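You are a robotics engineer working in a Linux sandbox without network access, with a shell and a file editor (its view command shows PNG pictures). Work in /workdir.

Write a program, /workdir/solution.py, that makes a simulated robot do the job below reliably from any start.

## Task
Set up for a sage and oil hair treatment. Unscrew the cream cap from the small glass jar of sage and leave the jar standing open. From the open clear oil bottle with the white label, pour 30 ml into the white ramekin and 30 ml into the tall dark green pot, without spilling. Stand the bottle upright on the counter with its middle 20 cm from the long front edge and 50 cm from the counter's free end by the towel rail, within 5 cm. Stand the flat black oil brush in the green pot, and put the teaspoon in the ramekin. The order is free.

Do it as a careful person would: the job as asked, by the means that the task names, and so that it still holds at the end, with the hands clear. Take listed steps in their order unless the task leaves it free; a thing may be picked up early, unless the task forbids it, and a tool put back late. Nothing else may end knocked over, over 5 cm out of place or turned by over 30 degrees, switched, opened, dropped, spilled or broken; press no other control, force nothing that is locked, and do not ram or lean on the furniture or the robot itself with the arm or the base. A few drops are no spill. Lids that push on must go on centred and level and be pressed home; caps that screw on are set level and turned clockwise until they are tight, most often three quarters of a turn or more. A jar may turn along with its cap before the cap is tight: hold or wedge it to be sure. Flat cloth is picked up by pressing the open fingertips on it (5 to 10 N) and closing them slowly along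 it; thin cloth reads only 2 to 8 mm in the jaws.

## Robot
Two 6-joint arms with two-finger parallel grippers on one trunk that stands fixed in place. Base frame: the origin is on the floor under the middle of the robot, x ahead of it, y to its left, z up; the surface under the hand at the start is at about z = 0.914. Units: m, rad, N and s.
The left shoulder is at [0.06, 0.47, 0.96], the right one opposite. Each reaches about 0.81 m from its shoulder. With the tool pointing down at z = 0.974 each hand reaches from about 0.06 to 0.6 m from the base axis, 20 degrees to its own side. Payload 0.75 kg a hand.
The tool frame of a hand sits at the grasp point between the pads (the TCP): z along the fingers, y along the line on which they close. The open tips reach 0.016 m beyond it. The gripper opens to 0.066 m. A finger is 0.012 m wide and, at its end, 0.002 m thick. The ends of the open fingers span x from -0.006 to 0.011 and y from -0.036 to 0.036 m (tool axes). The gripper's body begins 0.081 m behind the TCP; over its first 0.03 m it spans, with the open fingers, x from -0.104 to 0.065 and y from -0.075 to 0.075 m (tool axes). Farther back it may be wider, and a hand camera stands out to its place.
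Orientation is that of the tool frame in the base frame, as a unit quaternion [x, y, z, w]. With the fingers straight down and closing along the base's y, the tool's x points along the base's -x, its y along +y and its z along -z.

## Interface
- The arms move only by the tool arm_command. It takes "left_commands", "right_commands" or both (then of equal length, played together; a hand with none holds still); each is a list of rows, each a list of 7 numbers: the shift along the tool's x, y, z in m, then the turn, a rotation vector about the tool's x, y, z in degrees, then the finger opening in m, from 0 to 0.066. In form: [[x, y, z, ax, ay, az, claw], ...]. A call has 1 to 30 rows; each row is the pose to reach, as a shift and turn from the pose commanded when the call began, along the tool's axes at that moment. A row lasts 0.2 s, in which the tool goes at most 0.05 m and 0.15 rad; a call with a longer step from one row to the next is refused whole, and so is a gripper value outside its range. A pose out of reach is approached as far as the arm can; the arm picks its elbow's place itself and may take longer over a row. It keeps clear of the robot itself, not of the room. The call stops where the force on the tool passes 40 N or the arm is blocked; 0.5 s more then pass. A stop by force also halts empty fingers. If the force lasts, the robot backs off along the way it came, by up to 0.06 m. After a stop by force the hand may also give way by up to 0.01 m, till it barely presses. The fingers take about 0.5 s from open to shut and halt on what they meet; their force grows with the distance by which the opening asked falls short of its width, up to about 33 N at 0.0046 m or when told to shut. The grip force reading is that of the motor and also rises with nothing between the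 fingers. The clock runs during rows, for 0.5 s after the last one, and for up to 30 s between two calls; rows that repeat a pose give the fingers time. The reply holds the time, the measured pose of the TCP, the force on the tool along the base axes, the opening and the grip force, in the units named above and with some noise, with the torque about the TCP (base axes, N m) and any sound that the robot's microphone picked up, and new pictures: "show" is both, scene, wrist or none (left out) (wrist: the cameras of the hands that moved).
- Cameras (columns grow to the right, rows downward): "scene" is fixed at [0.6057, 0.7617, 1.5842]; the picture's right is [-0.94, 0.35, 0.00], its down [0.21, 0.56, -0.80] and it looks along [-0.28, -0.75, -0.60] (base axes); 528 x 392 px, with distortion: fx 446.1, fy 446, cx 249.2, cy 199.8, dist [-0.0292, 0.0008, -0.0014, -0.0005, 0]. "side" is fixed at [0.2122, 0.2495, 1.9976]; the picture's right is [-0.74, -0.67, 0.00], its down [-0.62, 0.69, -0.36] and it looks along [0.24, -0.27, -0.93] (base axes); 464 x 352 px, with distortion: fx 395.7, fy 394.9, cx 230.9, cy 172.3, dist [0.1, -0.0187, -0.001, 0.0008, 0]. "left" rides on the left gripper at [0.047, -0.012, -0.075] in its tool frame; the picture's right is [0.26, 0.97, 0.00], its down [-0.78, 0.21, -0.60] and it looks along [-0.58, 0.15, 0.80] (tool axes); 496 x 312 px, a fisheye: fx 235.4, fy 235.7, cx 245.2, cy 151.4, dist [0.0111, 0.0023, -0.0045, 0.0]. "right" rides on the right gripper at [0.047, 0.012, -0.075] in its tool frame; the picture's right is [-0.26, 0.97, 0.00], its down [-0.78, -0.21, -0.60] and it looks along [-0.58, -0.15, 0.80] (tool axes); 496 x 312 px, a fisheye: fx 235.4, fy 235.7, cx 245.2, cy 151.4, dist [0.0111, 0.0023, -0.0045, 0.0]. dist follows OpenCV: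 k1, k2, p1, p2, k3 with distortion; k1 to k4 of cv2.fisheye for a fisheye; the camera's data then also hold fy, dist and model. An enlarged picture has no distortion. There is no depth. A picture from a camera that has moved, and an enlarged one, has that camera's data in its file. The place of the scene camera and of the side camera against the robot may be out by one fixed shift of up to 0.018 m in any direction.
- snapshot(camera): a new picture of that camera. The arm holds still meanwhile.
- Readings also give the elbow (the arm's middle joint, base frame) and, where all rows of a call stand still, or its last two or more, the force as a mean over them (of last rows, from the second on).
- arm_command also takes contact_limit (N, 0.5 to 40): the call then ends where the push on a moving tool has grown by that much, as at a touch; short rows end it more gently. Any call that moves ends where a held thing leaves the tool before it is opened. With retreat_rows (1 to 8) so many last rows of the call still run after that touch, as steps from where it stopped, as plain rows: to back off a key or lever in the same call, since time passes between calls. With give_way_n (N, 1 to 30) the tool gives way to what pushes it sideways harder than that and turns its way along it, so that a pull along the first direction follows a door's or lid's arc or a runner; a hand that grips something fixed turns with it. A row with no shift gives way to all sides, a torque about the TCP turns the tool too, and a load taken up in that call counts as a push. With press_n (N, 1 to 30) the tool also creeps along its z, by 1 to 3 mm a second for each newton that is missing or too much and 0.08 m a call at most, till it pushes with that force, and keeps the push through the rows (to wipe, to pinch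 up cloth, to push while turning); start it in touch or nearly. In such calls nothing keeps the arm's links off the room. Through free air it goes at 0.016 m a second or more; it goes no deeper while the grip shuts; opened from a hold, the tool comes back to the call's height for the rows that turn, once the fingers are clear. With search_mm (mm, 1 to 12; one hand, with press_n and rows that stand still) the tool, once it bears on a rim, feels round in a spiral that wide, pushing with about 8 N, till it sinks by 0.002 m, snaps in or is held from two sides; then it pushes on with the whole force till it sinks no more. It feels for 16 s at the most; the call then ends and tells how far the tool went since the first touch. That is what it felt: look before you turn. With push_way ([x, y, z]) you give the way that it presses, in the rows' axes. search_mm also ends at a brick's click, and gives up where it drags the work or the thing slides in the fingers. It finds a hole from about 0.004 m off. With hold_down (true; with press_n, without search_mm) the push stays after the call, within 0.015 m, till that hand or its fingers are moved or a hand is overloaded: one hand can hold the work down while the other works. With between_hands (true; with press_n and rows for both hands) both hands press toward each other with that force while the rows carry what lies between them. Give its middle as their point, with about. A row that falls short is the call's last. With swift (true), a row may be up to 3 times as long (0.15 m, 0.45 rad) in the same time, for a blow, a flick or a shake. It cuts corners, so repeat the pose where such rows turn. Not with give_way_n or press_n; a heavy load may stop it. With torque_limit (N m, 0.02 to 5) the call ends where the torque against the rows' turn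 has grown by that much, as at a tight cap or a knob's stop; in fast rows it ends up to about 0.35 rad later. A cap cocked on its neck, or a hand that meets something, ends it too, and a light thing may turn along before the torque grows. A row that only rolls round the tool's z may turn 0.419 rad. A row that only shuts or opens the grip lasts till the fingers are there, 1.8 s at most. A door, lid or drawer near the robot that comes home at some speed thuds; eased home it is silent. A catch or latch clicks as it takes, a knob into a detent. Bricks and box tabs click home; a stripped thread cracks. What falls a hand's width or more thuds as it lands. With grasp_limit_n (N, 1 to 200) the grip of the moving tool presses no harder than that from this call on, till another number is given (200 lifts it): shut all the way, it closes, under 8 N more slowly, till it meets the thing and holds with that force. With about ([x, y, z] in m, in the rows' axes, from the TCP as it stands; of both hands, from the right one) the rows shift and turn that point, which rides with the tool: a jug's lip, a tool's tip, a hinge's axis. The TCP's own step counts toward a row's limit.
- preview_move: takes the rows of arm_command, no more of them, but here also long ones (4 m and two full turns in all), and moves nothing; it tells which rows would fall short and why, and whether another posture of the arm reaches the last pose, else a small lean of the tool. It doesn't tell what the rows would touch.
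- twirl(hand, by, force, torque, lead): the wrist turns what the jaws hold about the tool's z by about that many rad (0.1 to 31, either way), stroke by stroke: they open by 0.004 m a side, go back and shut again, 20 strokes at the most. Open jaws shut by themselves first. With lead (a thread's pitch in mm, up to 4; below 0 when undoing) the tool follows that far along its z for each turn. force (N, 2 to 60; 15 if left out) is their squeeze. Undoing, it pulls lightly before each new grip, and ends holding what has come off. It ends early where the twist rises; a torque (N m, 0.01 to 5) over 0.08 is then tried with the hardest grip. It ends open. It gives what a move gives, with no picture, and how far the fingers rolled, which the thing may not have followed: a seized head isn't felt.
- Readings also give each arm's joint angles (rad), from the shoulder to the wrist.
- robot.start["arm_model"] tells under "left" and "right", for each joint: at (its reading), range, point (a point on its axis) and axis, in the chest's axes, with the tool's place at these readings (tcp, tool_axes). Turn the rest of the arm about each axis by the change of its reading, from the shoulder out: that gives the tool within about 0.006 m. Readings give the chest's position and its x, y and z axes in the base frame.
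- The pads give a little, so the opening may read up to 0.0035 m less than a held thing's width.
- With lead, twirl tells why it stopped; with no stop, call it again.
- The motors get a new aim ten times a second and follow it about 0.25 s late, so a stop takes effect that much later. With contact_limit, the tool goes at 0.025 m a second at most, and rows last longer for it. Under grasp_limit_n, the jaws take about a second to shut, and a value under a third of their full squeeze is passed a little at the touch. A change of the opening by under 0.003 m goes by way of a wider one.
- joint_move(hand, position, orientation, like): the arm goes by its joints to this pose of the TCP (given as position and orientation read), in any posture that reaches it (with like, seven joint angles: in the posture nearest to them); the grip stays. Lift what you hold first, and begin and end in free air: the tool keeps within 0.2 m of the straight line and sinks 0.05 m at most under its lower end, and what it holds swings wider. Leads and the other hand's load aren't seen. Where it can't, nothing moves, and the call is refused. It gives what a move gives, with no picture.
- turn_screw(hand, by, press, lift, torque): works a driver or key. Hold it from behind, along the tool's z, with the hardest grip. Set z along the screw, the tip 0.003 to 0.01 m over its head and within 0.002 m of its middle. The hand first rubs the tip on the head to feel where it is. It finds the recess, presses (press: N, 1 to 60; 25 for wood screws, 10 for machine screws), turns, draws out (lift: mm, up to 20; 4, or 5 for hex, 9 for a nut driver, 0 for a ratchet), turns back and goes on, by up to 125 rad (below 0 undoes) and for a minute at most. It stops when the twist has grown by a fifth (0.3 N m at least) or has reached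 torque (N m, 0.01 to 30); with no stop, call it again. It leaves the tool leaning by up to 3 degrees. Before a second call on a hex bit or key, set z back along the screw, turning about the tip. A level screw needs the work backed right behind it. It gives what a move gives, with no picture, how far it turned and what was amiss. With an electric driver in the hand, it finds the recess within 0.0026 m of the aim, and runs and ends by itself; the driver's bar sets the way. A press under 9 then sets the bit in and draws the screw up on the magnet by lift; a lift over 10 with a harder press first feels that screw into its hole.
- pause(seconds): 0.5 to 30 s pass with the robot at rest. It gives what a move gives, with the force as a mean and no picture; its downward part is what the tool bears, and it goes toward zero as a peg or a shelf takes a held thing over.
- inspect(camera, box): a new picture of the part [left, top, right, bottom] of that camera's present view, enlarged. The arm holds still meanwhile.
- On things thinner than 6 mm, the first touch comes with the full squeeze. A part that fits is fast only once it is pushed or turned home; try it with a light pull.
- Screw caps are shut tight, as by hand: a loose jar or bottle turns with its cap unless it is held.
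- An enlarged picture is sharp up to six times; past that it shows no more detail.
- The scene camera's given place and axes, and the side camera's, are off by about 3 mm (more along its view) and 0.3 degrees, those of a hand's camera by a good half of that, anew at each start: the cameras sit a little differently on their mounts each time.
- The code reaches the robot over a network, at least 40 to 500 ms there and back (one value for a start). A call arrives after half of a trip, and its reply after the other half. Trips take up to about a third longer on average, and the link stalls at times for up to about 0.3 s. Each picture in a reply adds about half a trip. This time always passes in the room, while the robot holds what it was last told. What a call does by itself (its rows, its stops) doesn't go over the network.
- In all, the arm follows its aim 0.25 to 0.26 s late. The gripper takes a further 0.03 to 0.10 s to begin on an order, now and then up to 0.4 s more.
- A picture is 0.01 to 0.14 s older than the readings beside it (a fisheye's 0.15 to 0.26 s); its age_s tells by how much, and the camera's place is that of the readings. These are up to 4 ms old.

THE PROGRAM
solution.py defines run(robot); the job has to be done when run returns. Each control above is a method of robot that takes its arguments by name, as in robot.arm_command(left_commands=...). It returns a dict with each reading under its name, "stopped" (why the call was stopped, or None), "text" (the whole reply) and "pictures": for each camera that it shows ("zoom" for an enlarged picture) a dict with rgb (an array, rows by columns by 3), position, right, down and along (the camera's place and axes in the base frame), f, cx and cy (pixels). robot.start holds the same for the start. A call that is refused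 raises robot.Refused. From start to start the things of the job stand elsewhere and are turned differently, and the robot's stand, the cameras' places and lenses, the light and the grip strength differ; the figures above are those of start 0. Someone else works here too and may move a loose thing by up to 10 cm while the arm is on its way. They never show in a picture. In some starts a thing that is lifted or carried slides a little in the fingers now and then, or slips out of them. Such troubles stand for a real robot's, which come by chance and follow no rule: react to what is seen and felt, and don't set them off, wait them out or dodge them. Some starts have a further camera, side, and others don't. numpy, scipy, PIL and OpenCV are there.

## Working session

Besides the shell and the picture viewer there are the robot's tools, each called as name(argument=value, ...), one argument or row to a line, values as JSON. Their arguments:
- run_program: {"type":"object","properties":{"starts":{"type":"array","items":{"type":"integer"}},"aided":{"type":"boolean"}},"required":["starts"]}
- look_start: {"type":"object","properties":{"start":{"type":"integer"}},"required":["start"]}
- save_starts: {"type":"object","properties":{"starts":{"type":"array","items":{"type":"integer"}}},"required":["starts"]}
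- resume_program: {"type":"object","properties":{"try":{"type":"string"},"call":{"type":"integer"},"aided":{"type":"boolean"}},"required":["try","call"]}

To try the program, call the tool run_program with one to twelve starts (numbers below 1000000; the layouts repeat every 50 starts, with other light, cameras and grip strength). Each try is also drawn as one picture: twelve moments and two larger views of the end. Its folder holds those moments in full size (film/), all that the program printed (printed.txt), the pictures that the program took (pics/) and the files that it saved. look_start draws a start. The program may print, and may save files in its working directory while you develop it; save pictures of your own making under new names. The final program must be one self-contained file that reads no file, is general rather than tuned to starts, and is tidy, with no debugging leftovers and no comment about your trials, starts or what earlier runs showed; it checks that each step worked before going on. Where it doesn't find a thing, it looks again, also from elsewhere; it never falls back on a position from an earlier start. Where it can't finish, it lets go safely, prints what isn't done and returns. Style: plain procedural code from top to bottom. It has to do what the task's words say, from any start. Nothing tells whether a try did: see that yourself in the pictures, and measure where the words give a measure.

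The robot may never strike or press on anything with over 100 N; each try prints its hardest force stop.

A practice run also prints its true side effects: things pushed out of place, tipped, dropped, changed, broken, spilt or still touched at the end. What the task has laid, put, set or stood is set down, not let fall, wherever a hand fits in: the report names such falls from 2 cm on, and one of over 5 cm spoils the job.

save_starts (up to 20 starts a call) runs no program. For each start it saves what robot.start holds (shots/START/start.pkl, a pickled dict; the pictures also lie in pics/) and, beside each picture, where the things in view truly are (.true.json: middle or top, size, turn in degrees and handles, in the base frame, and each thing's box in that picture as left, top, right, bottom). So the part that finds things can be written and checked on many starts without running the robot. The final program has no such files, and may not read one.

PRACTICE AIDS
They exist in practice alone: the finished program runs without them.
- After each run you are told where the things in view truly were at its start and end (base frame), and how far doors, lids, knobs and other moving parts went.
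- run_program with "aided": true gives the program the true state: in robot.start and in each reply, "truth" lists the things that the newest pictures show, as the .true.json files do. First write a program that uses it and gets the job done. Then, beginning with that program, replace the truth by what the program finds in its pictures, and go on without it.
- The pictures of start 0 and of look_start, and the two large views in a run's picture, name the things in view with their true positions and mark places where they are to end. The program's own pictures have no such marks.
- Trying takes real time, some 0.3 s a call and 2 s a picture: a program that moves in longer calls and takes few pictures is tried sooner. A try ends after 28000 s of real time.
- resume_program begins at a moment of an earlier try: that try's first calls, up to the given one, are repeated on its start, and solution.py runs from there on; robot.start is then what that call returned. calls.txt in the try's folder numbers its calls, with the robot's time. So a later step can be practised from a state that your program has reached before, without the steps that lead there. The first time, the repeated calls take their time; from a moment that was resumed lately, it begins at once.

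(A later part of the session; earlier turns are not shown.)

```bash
        q=joints(h); qs=q+np.outer(rad(np.arange(-130,130,.05)),[0,0,0,0,0,1]); qs=qs[(qs[:,5]>=q0[5]-.01)&(qs[:,5]<q0[5]+2.3)]
        g=qs[np.abs(np.degrees(np.arccos((tool_pose(h,qs)@inv(G))[:,2,2]))-t).argmin()]
        n=int(abs(g[5]-q[5])/rad(rate)/.2)+1; follow(h,list(np.linspace(q,g,n+1)[1:]))
    q0=joints(h)
    # left hand watches
    mid=(tool_pose(h)[:3,3]+np.r_[r[:2],COUNTER+.08])/2
    hand_picture(h); fixed_picture('scene',around(mid,.07,COUNTER,COUNTER+.15))
    roll_to(60,25); say('tilt',tiltnow(),S.truth[TN['bottle']]); hand_picture(h)
    for t in (72,76,78,80,82,84,86):
        roll_to(t,5); say('tilt',tiltnow()); 
        hand_picture(h); fixed_picture('scene',around(mid,.07,COUNTER,COUNTER+.13)); say(S.truth[TN['bottle']])
        call('pause',seconds=3); fixed_picture('side',around(r,.045,COUNTER,COUNTER+.05)); say('tilt',tiltnow())
    hand_picture(h)
    roll_to(0,25); hand_picture(h); hand_zoom(h,[130,60,370,300]); fixed_picture('scene',around(mid,.07,COUNTER,COUNTER+.15)); fixed_picture('scene',around(r,.045,COUNTER,COUNTER+.05))
    say(S.truth)
def run(robot): guarded(main,robot)
E
cat > dev/mk.sh <<'E'
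#!/bin/bash
cd /workdir; cat src/a_geom.py src/b_move.py src/c_see.py dev/dbg.py dev/common.py dev/$1.py > solution.py; python3 -m py_compile solution.py; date
E
chmod +x dev/mk.sh; dev/mk.sh e3
cat > dev/fake.py <<'E'
# kinematic stand-in for the robot: catches crashes in the logic
import sys,pickle,json,numpy as np,importlib.util
spec=importlib.util.spec_from_file_location('sol','/workdir/solution.py'); M=importlib.util.module_from_spec(spec); spec.loader.exec_module(M)
class Fake:
    class Refused(Exception): pass
    def __init__(s,n):
        s.start=pickle.load(open(f'/workdir/shots/{n}/start.pkl','rb')); s.start['truth']=json.load(open(f'/workdir/shots/{n}/pics/000_scene.true.json'))['things']
        s.r={k:v for k,v in s.start.items() if k not in('pictures','arm_model')}; s.r['text']=''
        s.q={h:np.array(s.r[h+'_joint angles'])[[0,1,3,4,5,6]]*M.JOINT_SIGN[h] for h in M.HANDS}
    def arm_command(s,**kw):
        for h in M.HANDS:
            rows=kw.get(h+'_commands')
            if not rows: continue
            assert len(rows)<=30
            T0=M.links(M.SHOULDER[h],s.q[h])[2]; P=T0
            for row in rows:
                T=T0@M.twist(np.r_[row[:3],np.radians(row[3:6])]); d=M.untwist(M.inv(P)@T); P=T
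                assert M.norm(d[:3])<=.05 and M.norm(d[3:])<=.15,d
                s.q[h]=M.nearest(M.solve_links(M.SHOULDER[h],T),s.q[h]); assert not np.isnan(s.q[h]).any()
            s.r=dict(s.r); q=s.q[h]*M.JOINT_SIGN[h]; s.r[h+'_joint angles']=[q[0],q[1],0,*q[2:]]; s.r[h+'_position']=T[:3,3]; s.r[h+'_orientation']=M.Rotation.from_matrix(T[:3,:3]).as_quat()
            s.r[h+'_finger_gap']=rows[-1][6] or .045; s.r['clock']+=.2*len(rows)+.5
        return s.r
    def pause(s,seconds): return s.r
    def twirl(s,**kw): return s.r
    def snapshot(s,camera): return dict(text='',pictures={camera:s.start['pictures'][camera]})
    def inspect(s,camera,box): return dict(text='',pictures={'zoom':s.start['pictures'][camera]})
if __name__=='__main__':
    import os; os.chdir('/workdir/v')
    def reg(p,search=False): return .9,500
    M._reg=reg
    hp=M.hand_picture
    def hand_picture(h):
        p=dict(M.S.robot.start['pictures'][h],camera=h); p['pose']=M.tool_pose(h); M.S.sightings[h].append((M.joints(h),M.tool_pose(h),1.)); return p
    M.hand_picture=hand_picture
    M.run(Fake(int(sys.argv[1]))); print(open('trace.txt').read()[:int(sys.argv[2]) if len(sys.argv)>2 else 3000])
E
python3 dev/fake.py 0
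```

```text
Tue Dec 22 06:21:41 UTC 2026
[6 t=0]   reg scene False 0.9 500 [0. 0. 0.] [-0.  0.  0.]
[6 t=0] right [ 43.   3.  75.  -0. 102.  -0.] [0.0044    inf]
[7 t=3] REPLY arm_command 
[7 t=3] right [ 46.  34.  28.  -0. 108.  -0.] [1.2809    inf]
[8 t=5] REPLY arm_command 
[8 t=5] right [  31.   15.   71.   46.   53. -146.] [0.     0.1471]
[9 t=11] REPLY arm_command 
[9 t=11] right [ 52.  -0.  90. -50.  51. 153.] [0.0132 0.1328]
[10 t=17] REPLY arm_command 
[11 t=20] REPLY arm_command 
[11 t=20] right [ 42.  -7.  90.  -0.  52. 150.] [0.0001    inf]
[12 t=23] REPLY arm_command 
[13 t=28] REPLY arm_command 
[13 t=28] left [-43.   3.  75.   0. 102.   0.] [0.0044    inf]
[14 t=31] REPLY arm_command 
[14 t=31] left [-46.  34.  28.   0. 108.   0.] [1.2809    inf]
[15 t=33] REPLY arm_command 
[15 t=33] left [-31.  15.  71. -46.  53. 146.] [0.     0.1471]
[16 t=39] REPLY arm_command 
[16 t=39] left [ -52.   -0.   90.   50.   51. -153.] [0.0132 0.1328]
[17 t=45] REPLY arm_command 
[18 t=48] REPLY arm_command 
[18 t=48] left [ -42.   -7.   90.    0.   52. -150.] [0.0001    inf]
[19 t=51] REPLY arm_command 
[20 t=56] REPLY arm_command 
[20 t=56] map [0. 0. 0. 0.] [0. 0. 0. 0. 0. 0.] [0. 0. 0.] [0. 0. 0. 0. 0. 0.] [0. 0. 0.]
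[20 t=56] grasp 2.374 0.01556 [ 30.   9. 122.  -0. -20.  -0.] 22
[21 t=60] REPLY arm_command 
[22 t=61] REPLY arm_command 
[23 t=62] REPLY arm_command 
[24 t=62] REPLY arm_command 
[25 t=63] REPLY arm_command 
[26 t=64] REPLY arm_command 
[27 t=64] REPLY arm_command 
[27 t=64] [  0.3   2.1 -11.5] [-0.21  1.28  0.03]
[27 t=64] [ 0.503 -0.215  0.925] [ 0.503 -0.215  0.925]
[28 t=65] REPLY arm_command 
[29 t=66] REPLY arm_command 
[30 t=67] REPLY arm_command 
[31 t=68] REPLY arm_command 
[32 t=68] REPLY arm_command 
[33 t=69] REPLY arm_command 
[34 t=70] REPLY arm_command 
[35 t=73] REPLY arm_command 
[35 t=73] in [ 4.3  2.5 -4.7] [ 0.    0.13 -0.  ]
[36 t=74] REPLY arm_command 
[37 t=74] REPLY arm_command 
[38 t=75] REPLY arm_command 
[39 t=76] REPLY arm_command 
[40 t=76] REPLY arm_command 
[41 t=77] REPLY arm_command 
[41 t=77] in [ 4.3  2.5 -6.9] [0.   0.38 0.  ]
[42 t=78] REPLY arm_command 
[42 t=78] gap 0.045 0.1 [ 4.3  2.5 -6.9] [0.   0.38 0.  ]
[43 t=80] REPLY arm_command 
[44 t=81] REPLY arm_command 
[45 t=81] REPLY arm_command 
[46 t=82] REPLY arm_command 
[47 t=83] REPLY arm_command 
[48 t=83] REPLY arm_command 
[49 t=84] REPLY arm_command 
[49 t=84] lifted 0.045 {'name': 'coconut oil bottle', 'centre': [0.503, -0.215, 0.984], 'size': [0.048, 0.048, 0.14], 'yaw': 53.0, 'tilt': 0, 'foot_top_z': [0.914, 1.054], 'box': [138, 136, 162, 189]}
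[49 t=84] pour 4.786 0.001255 [ 39.  29.  82.  68.  51. -94.] 30
[50 t=90] REPLY arm_command 
[51 t=91] REPLY arm_command 
[52 t=91] REPLY arm_command 
[53 t=92] REPLY arm_command 
[54 t=93] REPLY arm_command 
[55 t=93] REPLY arm_command 
[56 t=94] REPLY arm_command 
[58 t=98] REPLY arm_command 
[58 t=98] tilt 60.17 {'name': 'coconut oil bottle', 'centre': [0.503, -0.215, 0.984], 'size': [0.048, 0.048, 0.14], 'yaw': 53.0, 'tilt': 0,
```

```bash
cd /workdir && ls && ls dev src runs && wc -l src/*.py dev/*.py
```

```text
__pycache__
dev
pics
runs
shots
solution.py
src
start0
v
dev:
a1.py
a2.py
a3.py
a4.py
base.py
common.py
dbg.py
e1.py
e2.py
e3.py
fake.py
loc.py
m.py
mk.sh
mont.py
tab.py

runs:
004_start3
006_start0
006_start3
007_start13
007_start3
007_start7

src:
a_geom.py
b_move.py
c_see.py
  269 src/a_geom.py
  121 src/b_move.py
  244 src/c_see.py
   18 dev/a1.py
   27 dev/a2.py
   27 dev/a3.py
   22 dev/a4.py
   95 dev/base.py
   43 dev/common.py
   41 dev/dbg.py
   20 dev/e1.py
   20 dev/e2.py
   46 dev/e3.py
   35 dev/fake.py
   71 dev/loc.py
    8 dev/m.py
   17 dev/mont.py
   13 dev/tab.py
 1137 total
```

```bash
cd /workdir && cat src/a_geom.py src/b_move.py
```

```text
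"""Sets up a sage and oil hair treatment with two arms."""
from types import SimpleNamespace

import cv2
import numpy as np
from scipy.optimize import least_squares
from scipy.sparse.csgraph import dijkstra
from scipy.spatial.transform import Rotation

S = SimpleNamespace()
HANDS = ("right", "left")
OTHER = {"right": "left", "left": "right"}
COUNTER = 0.914
OPEN = 0.066
UP = np.array([0.0, 0.0, 1.0])


class GiveUp(Exception):
    """A step cannot be finished."""


# ---------------------------------------------------------------- geometry

def spin(axis, angle):
    """Poses that turn by the given angles about the x (0), y (1) or z (2) axis."""
    angle = np.asarray(angle, float)
    out = np.zeros(angle.shape + (4, 4))
    i, j = (axis + 1) % 3, (axis + 2) % 3
    out[..., axis, axis] = out[..., 3, 3] = 1
    out[..., i, i] = out[..., j, j] = np.cos(angle)
    out[..., j, i] = np.sin(angle)
    out[..., i, j] = -np.sin(angle)
    return out


def shift(x, y=None, z=None):
    vector = np.asarray(x, float) if y is None else np.stack(np.broadcast_arrays(x, y, z), -1)
    out = np.zeros(vector.shape[:-1] + (4, 4)) + np.eye(4)
    out[..., :3, 3] = vector
    return out


def twist(vector):
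    """The pose with this shift (first three numbers) and rotation vector (last three)."""
    out = shift(vector[:3])
    out[:3, :3] = Rotation.from_rotvec(vector[3:]).as_matrix()
    return out


def untwist(pose):
    return np.r_[pose[:3, 3], Rotation.from_matrix(pose[:3, :3]).as_rotvec()]


def apply(pose, points):
    return np.asarray(points) @ np.swapaxes(pose[..., :3, :3], -1, -2) + pose[..., None, :3, 3]


def combos(*values):
    return [v.ravel() for v in np.meshgrid(*values, indexing="ij")]


def wrap(angle):
    return (angle + np.pi) % (2 * np.pi) - np.pi


inv = np.linalg.inv
norm = np.linalg.norm
rad = np.radians
LEVEL_TOOL = spin(1, np.pi / 2)


def aim(yaw, pitch, roll=0.0):
    """Tool orientation: heading, pitch below the horizon and roll about the fingers."""
    return spin(2, yaw) @ spin(1, pitch) @ spin(0, roll) @ LEVEL_TOOL


# ---------------------------------------------------------------- arm model

SHOULDER = {"left": np.array([0.06, 0.47, 0.96]), "right": np.array([0.06, -0.47, 0.96])}
JOINT_SIGN = {"left": np.array([-1, 1, 1, -1, 1, -1]), "right": np.ones(6)}
UPPER_ARM, FOREARM, HAND_LENGTH = (0.0596, 0.0, 0.3), 0.3, 0.1997
LOWEST = np.array([-3.05, -1.81, 0.04, -3.05, -1.83, -3.05])
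HIGHEST = np.array([3.05, 1.22, 3.10, 3.05, 2.19, 3.05])
READY = rad([0, -35, 100, 0, 100, 0])


def links(origin, q):
    """Poses of the elbow, the wrist and the tool at the joint angles q."""
    q = np.asarray(q)
    elbow = shift(origin) @ spin(2, q[..., 0]) @ spin(1, q[..., 1]) @ shift(UPPER_ARM)
    wrist = elbow @ spin(1, q[..., 2] - np.pi / 2) @ shift(FOREARM, 0, 0) @ spin(0, q[..., 3])
    tool = wrist @ spin(1, q[..., 4]) @ spin(0, q[..., 5]) @ shift(HAND_LENGTH, 0, 0) @ LEVEL_TOOL
    return elbow, wrist, tool


def solve_links(origin, pose):
    """Both wrist postures (first axis) that give the tool poses; NaN where out of reach."""
    w = pose[..., :3, 3] - HAND_LENGTH * pose[..., :3, 2] - origin
    a, b, d = norm(UPPER_ARM), FOREARM, norm(w, axis=-1)
    with np.errstate(invalid="ignore"):
        rise = np.arctan2(w[..., 2], norm(w[..., :2], axis=-1)) + np.arccos((a * a + d * d - b * b) / (2 * a * d))
        dip = np.pi - np.arccos((a * a + b * b - d * d) / (2 * a * b)) - rise
    q1 = np.arctan2(w[..., 1], w[..., 0])
    q2 = np.pi / 2 - rise - np.arctan2(UPPER_ARM[0], UPPER_ARM[2])
    rest = spin(1, -dip) @ spin(2, -q1) @ pose @ LEVEL_TOOL.T
    bend = np.arccos(np.clip(rest[..., 0, 0], -1, 1))
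    return np.stack([np.stack([q1, q2, dip - q2 + np.pi / 2, np.arctan2(s * rest[..., 1, 0], -s * rest[..., 2, 0]),
                               s * bend, np.arctan2(s * rest[..., 0, 1], s * rest[..., 0, 2])], -1) for s in (1, -1)])


def joints(hand):
    return np.array(S.reply[hand + "_joint angles"])[[0, 1, 3, 4, 5, 6]] * JOINT_SIGN[hand]


def read_pose(hand):
    pose = shift(S.reply[hand + "_position"])
    pose[:3, :3] = Rotation.from_quat(S.reply[hand + "_orientation"]).as_matrix()
    return pose


def true_links(hand, q):
    """Where the links truly are at the readings q, by the calibration."""
    error = S.error[hand]
    return links(SHOULDER[hand] + error[6:], q + error[:6])


def tool_pose(hand, q=None):
    return true_links(hand, joints(hand) if q is None else q)[2]


def postures(hand, pose):
    """The readings, for both wrist postures, at which the tool truly has these poses."""
    error = S.error[hand]
    return solve_links(SHOULDER[hand] + error[6:], pose) - error[:6]


def nearest(options, like):
    return options[np.nan_to_num(np.abs(options - like).sum(-1), nan=99).argmin()]


def within_limits(q, margin=rad(5)):
    return ((q > LOWEST + margin) & (q < HIGHEST - margin)).all(-1) & (q[..., 2] > rad(20) + margin)


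def strain(q):
    """How awkward postures are: stretched, close to a joint's end or with a straight wrist."""
    near_end = np.maximum(0, 1 - np.minimum(q - LOWEST, HIGHEST - q) / rad(25))
    stretched = np.maximum(0, (rad(50) - q[..., 2]) / rad(20))
    straight = np.maximum(0, 1 - np.abs(q[..., 4]) / rad(22))
    cost = (near_end ** 2).sum(-1) + stretched ** 2 + 2 * straight ** 2 + 0.2 * np.maximum(0, np.abs(q[..., 3]) - 1.6)
    return np.where(within_limits(q), cost, np.inf)


# ---------------------------------------------------------------- room to move

def hand_balls(gap):
    """Balls (x, y, z, radius in the tool frame) that cover the gripper."""
    balls = []
    for side in (-1, 1):
        for z, half_width, inner, radius in ((0.014, 0.002, 0.0, 0.002), (0.002, 0.005, 0.001, 0.004),
                                             (-0.012, 0.008, 0.002, 0.007), (-0.03, 0.013, 0.003, 0.011),
                                             (-0.05, 0.019, 0.005, 0.013), (-0.068, 0.009, 0.005, 0.013)):
            balls += [(0.001 + x, side * (gap / 2 + inner + radius), z, radius) for x in (-half_width, half_width)]
    balls += [(x, y, -0.088, 0.019) for x in (-0.007, 0.007) for y in np.linspace(-0.062, 0.062, 6)]
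    balls += [(0.052, y, -0.082, 0.014) for y in (-0.012, 0.012)]
    balls += [(x, y, z, 0.017) for x, z in ((-0.098, -0.11), (-0.075, -0.123)) for y in (-0.009, 0.009)]
    balls += [(0.005, 0, -0.11, 0.028), (-0.025, 0, -0.115, 0.026), (-0.05, 0, -0.125, 0.018)]
    balls += [(0, 0, z, 0.038) for z in (-0.16, -0.2)]
    return np.array(balls)


def arm_balls(hand, q, gap, load=None):
    """Centres and radii of the balls that cover the forearm, the hand and its load at the readings q."""
    _, wrist, tool = true_links(hand, q)
    balls = hand_balls(gap) if load is None else np.vstack([hand_balls(gap), load])
    forearm = np.array([(-d, 0, 0.005, 0.042) for d in (0.05, 0.1, 0.16, 0.23, 0.3)])
    centres = np.concatenate([apply(wrist, forearm[:, :3]), apply(tool, balls[:, :3])], -2)
    return centres, np.r_[forearm[:, 3], balls[:, 3]]


def room_clearance(centres, radii, skip=()):
    """The least distance of the balls from the counter, the things on it and the clutter at its back."""
    x, y, z = np.moveaxis(centres - COUNTER * UP, -1, 0)
    free = np.minimum(S.edge + 0.43 - x, np.maximum(S.edge + 0.30 - x, z - 0.04))
    if "counter" not in skip:
        free = np.minimum(free, np.minimum(np.maximum(z, np.maximum(S.edge - x, y - S.end)), z + 0.035))
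    for name in S.place:
        if name not in skip:
            for px, py, radius, top in posts(name):
                side, over = np.hypot(x - px, y - py) - radius, z - top
                outside = np.hypot(np.maximum(side, 0), np.maximum(over, 0))
                free = np.minimum(free, outside + np.minimum(np.maximum(side, over), 0))
    return (free - radii).min(-1)


def clearance(hand, q, gap, load=None, skip=()):
    centres, radii = arm_balls(hand, q, gap, load)
    free = room_clearance(centres, radii, skip)
    if "arm" not in skip:
        others, other_radii = arm_balls(OTHER[hand], joints(OTHER[hand]), OPEN)
        for other, radius in zip(others[::3], other_radii[::3]):
            free = np.minimum(free, (norm(centres - other, axis=-1) - radii).min(-1) - radius - 0.025)
    return free


def between(qa, qb, step=0.04):
    count = int(np.abs(qb - qa) @ [1, 1, 1, 0.5, 0.5, 0.3] / step) + 2
    return np.linspace(qa, qb, count)


def find_route(hand, start, goal, gap, load=None, upright=None, margin=0.025):
    """Joint waypoints from start to goal that keep clear of the room and keep the tool axis `upright` near vertical."""
    ends = np.array([start, goal])
    end_poses = tool_pose(hand, ends)
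    end_room = clearance(hand, ends, gap, load)

    def fits(q):
        poses = tool_pose(hand, q)
        away = norm(poses[:, None, :3, 3] - end_poses[:, :3, 3], axis=-1)
        need = np.minimum(margin, (end_room - 0.003 + 0.15 * away).min(-1))
        good = (clearance(hand, q, gap, load) > need) & (q[:, 2] > min(rad(32), ends[:, 2].min()) - 0.01)
        if upright is not None:
            good &= poses[:, 2, :3] @ upright > min(np.cos(rad(20)), (end_poses[:, 2, :3] @ upright).min() - 0.05)
        return good

    if fits(between(start, goal)).all():
        return [goal]
    random = np.random.default_rng(0)
    for count, spread in ((150, 0.04), (300, 0.08)):
        mix = np.clip(random.uniform(-0.3, 1.3, (count, 1)), 0, 1)
        poses = tool_pose(hand, start + (mix if upright is None else mix.round()) * (goal - start))
        places = end_poses[0, :3, 3] + mix * (end_poses[1, :3, 3] - end_poses[0, :3, 3])
        places += random.normal(0, spread, (count, 3)) * [1, 1, 0] + random.uniform(0, 3 * spread, (count, 1)) * UP
        poses = spin(2, random.normal(0, 5 * spread, count)) @ poses
        poses[:, :3, 3] = places
        nodes = postures(hand, poses).reshape(-1, 6)
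        nodes = nodes[within_limits(nodes)]
        nodes = np.vstack([ends, nodes[fits(nodes)]])
        cost = norm((nodes[:, None] - nodes) * [1, 1, 1, 0.4, 0.5, 0.25], axis=-1) + 0.08
        checked = set()
        for _ in range(600):
            lengths, before = dijkstra(cost, indices=0, return_predecessors=True)
            if np.isinf(lengths[1]):
                break
            route = [1]
            while route[0]:
                route.insert(0, before[route[0]])
            for a, b in zip(route, route[1:]):
                if (a, b) not in checked and not fits(between(nodes[a], nodes[b])).all():
                    cost[a, b] = cost[b, a] = np.inf
                    break
                checked.add((a, b))
            else:
                return list(nodes[route[1:]])
    return None


def straight(hand, q, pose, step=0.006):
    """Joint waypoints that take the tool from the readings q along a straight line to the pose."""
    first = tool_pose(hand, q)
    change = untwist(inv(first) @ pose)
    count = int(max(norm(change[:3]) / step, norm(change[3:]) / (8 * step))) + 1
    path = []
    for k in range(1, count + 1):
        q = nearest(postures(hand, first @ twist(change * k / count)), q)
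        if not within_limits(q, 0):
            raise GiveUp("a straight move is out of reach")
        path.append(q)
    return path


# ---------------------------------------------------------------- moving

DEAD_BAND = rad([0.1, 0.8, 0.45, 0.05, 0.15, 0.1])


def call(control, **arguments):
    reply = getattr(S.robot, control)(**arguments)
    if "left_position" in reply:
        S.reply = reply
    return reply


def sag(q):
    """How far the joints rest from their command under the arm's own weight."""
    elbow, wrist, _ = links(np.zeros(3), q)
    reach = norm(elbow[:2, 3]) * np.sign(q[1] + 0.2) + 0.9 * norm(wrist[:2, 3])
    return rad([0, 1.9 * reach, 0.1, 0, 0.4 * np.cos(q[1] + q[2] + q[4] - np.pi / 2), 0])


def restart_command(hand):
    """The robot has made the measured pose its commanded one."""
    S.command[hand] = joints(hand)
    S.pull[hand] = np.clip(sag(joints(hand)) / DEAD_BAND, -1, 1)


def send(hand, commands, claw, **options):
    """Sends joint commands as tool rows. Tells whether they all ran as asked."""
    S.claw[hand] = claw
    poses = [links(SHOULDER[hand], S.command[hand])[2]]
    rows = []
    for command in commands:
        last = rows[-1] if rows else S.command[hand]
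        change = untwist(inv(poses[-1]) @ links(SHOULDER[hand], command)[2])
        for part in np.linspace(last, command, int(max(norm(change[:3]) / 0.042, norm(change[3:]) / 0.125)) + 2)[1:]:
            rows.append(part)
            poses.append(links(SHOULDER[hand], part)[2])
    for first in range(0, len(rows), 30):
        steps = [untwist(inv(poses[first]) @ pose) for pose in poses[first + 1:first + 31]]
        table = [[*map(float, step[:3]), *map(float, np.degrees(step[3:])), float(claw)] for step in steps]
        reply = call("arm_command", **{hand + "_commands": table}, **options)
        if reply["stopped"] or "out of reach" in reply["text"]:
            restart_command(hand)
            return False
        S.command[hand] = rows[first + len(steps) - 1]
    return True


def follow(hand, path, claw=None, **options):
    """Leads the joints through the readings in path, making up for their sag and friction."""
    here = joints(hand)
    lead = S.command[hand] - here + sag(here) - S.pull[hand] * DEAD_BAND
    commands = []
    for q in [here] * (len(path) > 1) + list(path):
        step = (path[0] if q is here else q) - here
        S.pull[hand] = np.where(np.abs(step) > rad(0.03), np.sign(step), S.pull[hand])
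        commands.append(q + lead - sag(q) + S.pull[hand] * DEAD_BAND)
        here = q
    return send(hand, commands, S.claw[hand] if claw is None else claw, **options)


def settle(hand, goal, tolerance=0.0012):
    """Corrects the joints until the tool is where the readings `goal` put it."""
    for _ in range(6):
        here = joints(hand)
        miss = untwist(inv(tool_pose(hand, goal)) @ tool_pose(hand))
        if norm(miss[:3]) < tolerance and norm(miss[3:]) < 6 * tolerance:
            return True
        wanted = np.where(np.abs(goal - here) > tolerance * np.array([1, 1, 1.3, 2.5, 2.5, 2.5]), goal, here)
        follow(hand, [wanted])
        stuck = (wanted != here) & (np.abs(joints(hand) - here) < 0.3 * np.abs(wanted - here))
        S.pull[hand] = S.pull[hand] * np.where(stuck, 0.7, 1)
    return norm(untwist(inv(tool_pose(hand, goal)) @ tool_pose(hand))[:3]) < 4 * tolerance


def paced(hand, start, route, speed):
    """The route as one posture per row, at about this tool speed and eased at its ends."""
    fine = np.vstack([between(a, b, 0.01) for a, b in zip([start] + route, route)])
    poses = tool_pose(hand, fine)
    turns = norm(np.diff(poses[:, :3, :3], axis=0), axis=(1, 2)) / np.sqrt(2)
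    effort = np.maximum.reduce([norm(np.diff(poses[:, :3, 3], axis=0), axis=1), 0.3 * turns,
                                0.2 * np.abs(np.diff(fine, axis=0)).max(1)])
    along = np.r_[0, np.cumsum(effort + 1e-9)]
    count = int(along[-1] / (0.2 * speed)) + 3
    pace = np.minimum(np.minimum(np.arange(1, count + 1), np.arange(count, 0, -1)), 3)
    marks = along[-1] * np.cumsum(pace) / pace.sum()
    return list(np.stack([np.interp(marks, along, column) for column in fine.T], -1))


def travel(hand, goal, claw=None, load=None, upright=None, speed=0.16, tolerance=0.004):
    """Takes the arm through free space to the readings `goal`."""
    gap = S.reply[hand + "_finger_gap"] if claw is None else claw
    for attempt in range(4):
        route = find_route(hand, joints(hand), goal, gap, load, upright)
        if route is None:
            raise GiveUp(f"the {hand} arm finds no free way")
        if follow(hand, paced(hand, joints(hand), route, speed / (1 + attempt)), claw):
            settle(hand, goal, tolerance)
            if np.abs(joints(hand) - goal).max() < rad(6):
                return
        if load is not None and not holding(hand):
            return
    raise GiveUp(f"the {hand} arm is held up")


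def glide(hand, pose, step=0.006, tolerance=0.0012, **options):
    """Moves the tool in a straight line to the pose. Tells whether nothing stopped it."""
    path = straight(hand, joints(hand), pose, step)
    if not follow(hand, path, **options):
        return False
    return tolerance is None or settle(hand, path[-1], tolerance)


def fingers(hand, claw, **options):
    send(hand, [S.command[hand]] * 2, claw, **options)
    return S.reply[hand + "_finger_gap"]


def holding(hand):
    return S.claw[hand] < 0.001 and S.reply[hand + "_finger_gap"] > 0.0015
```

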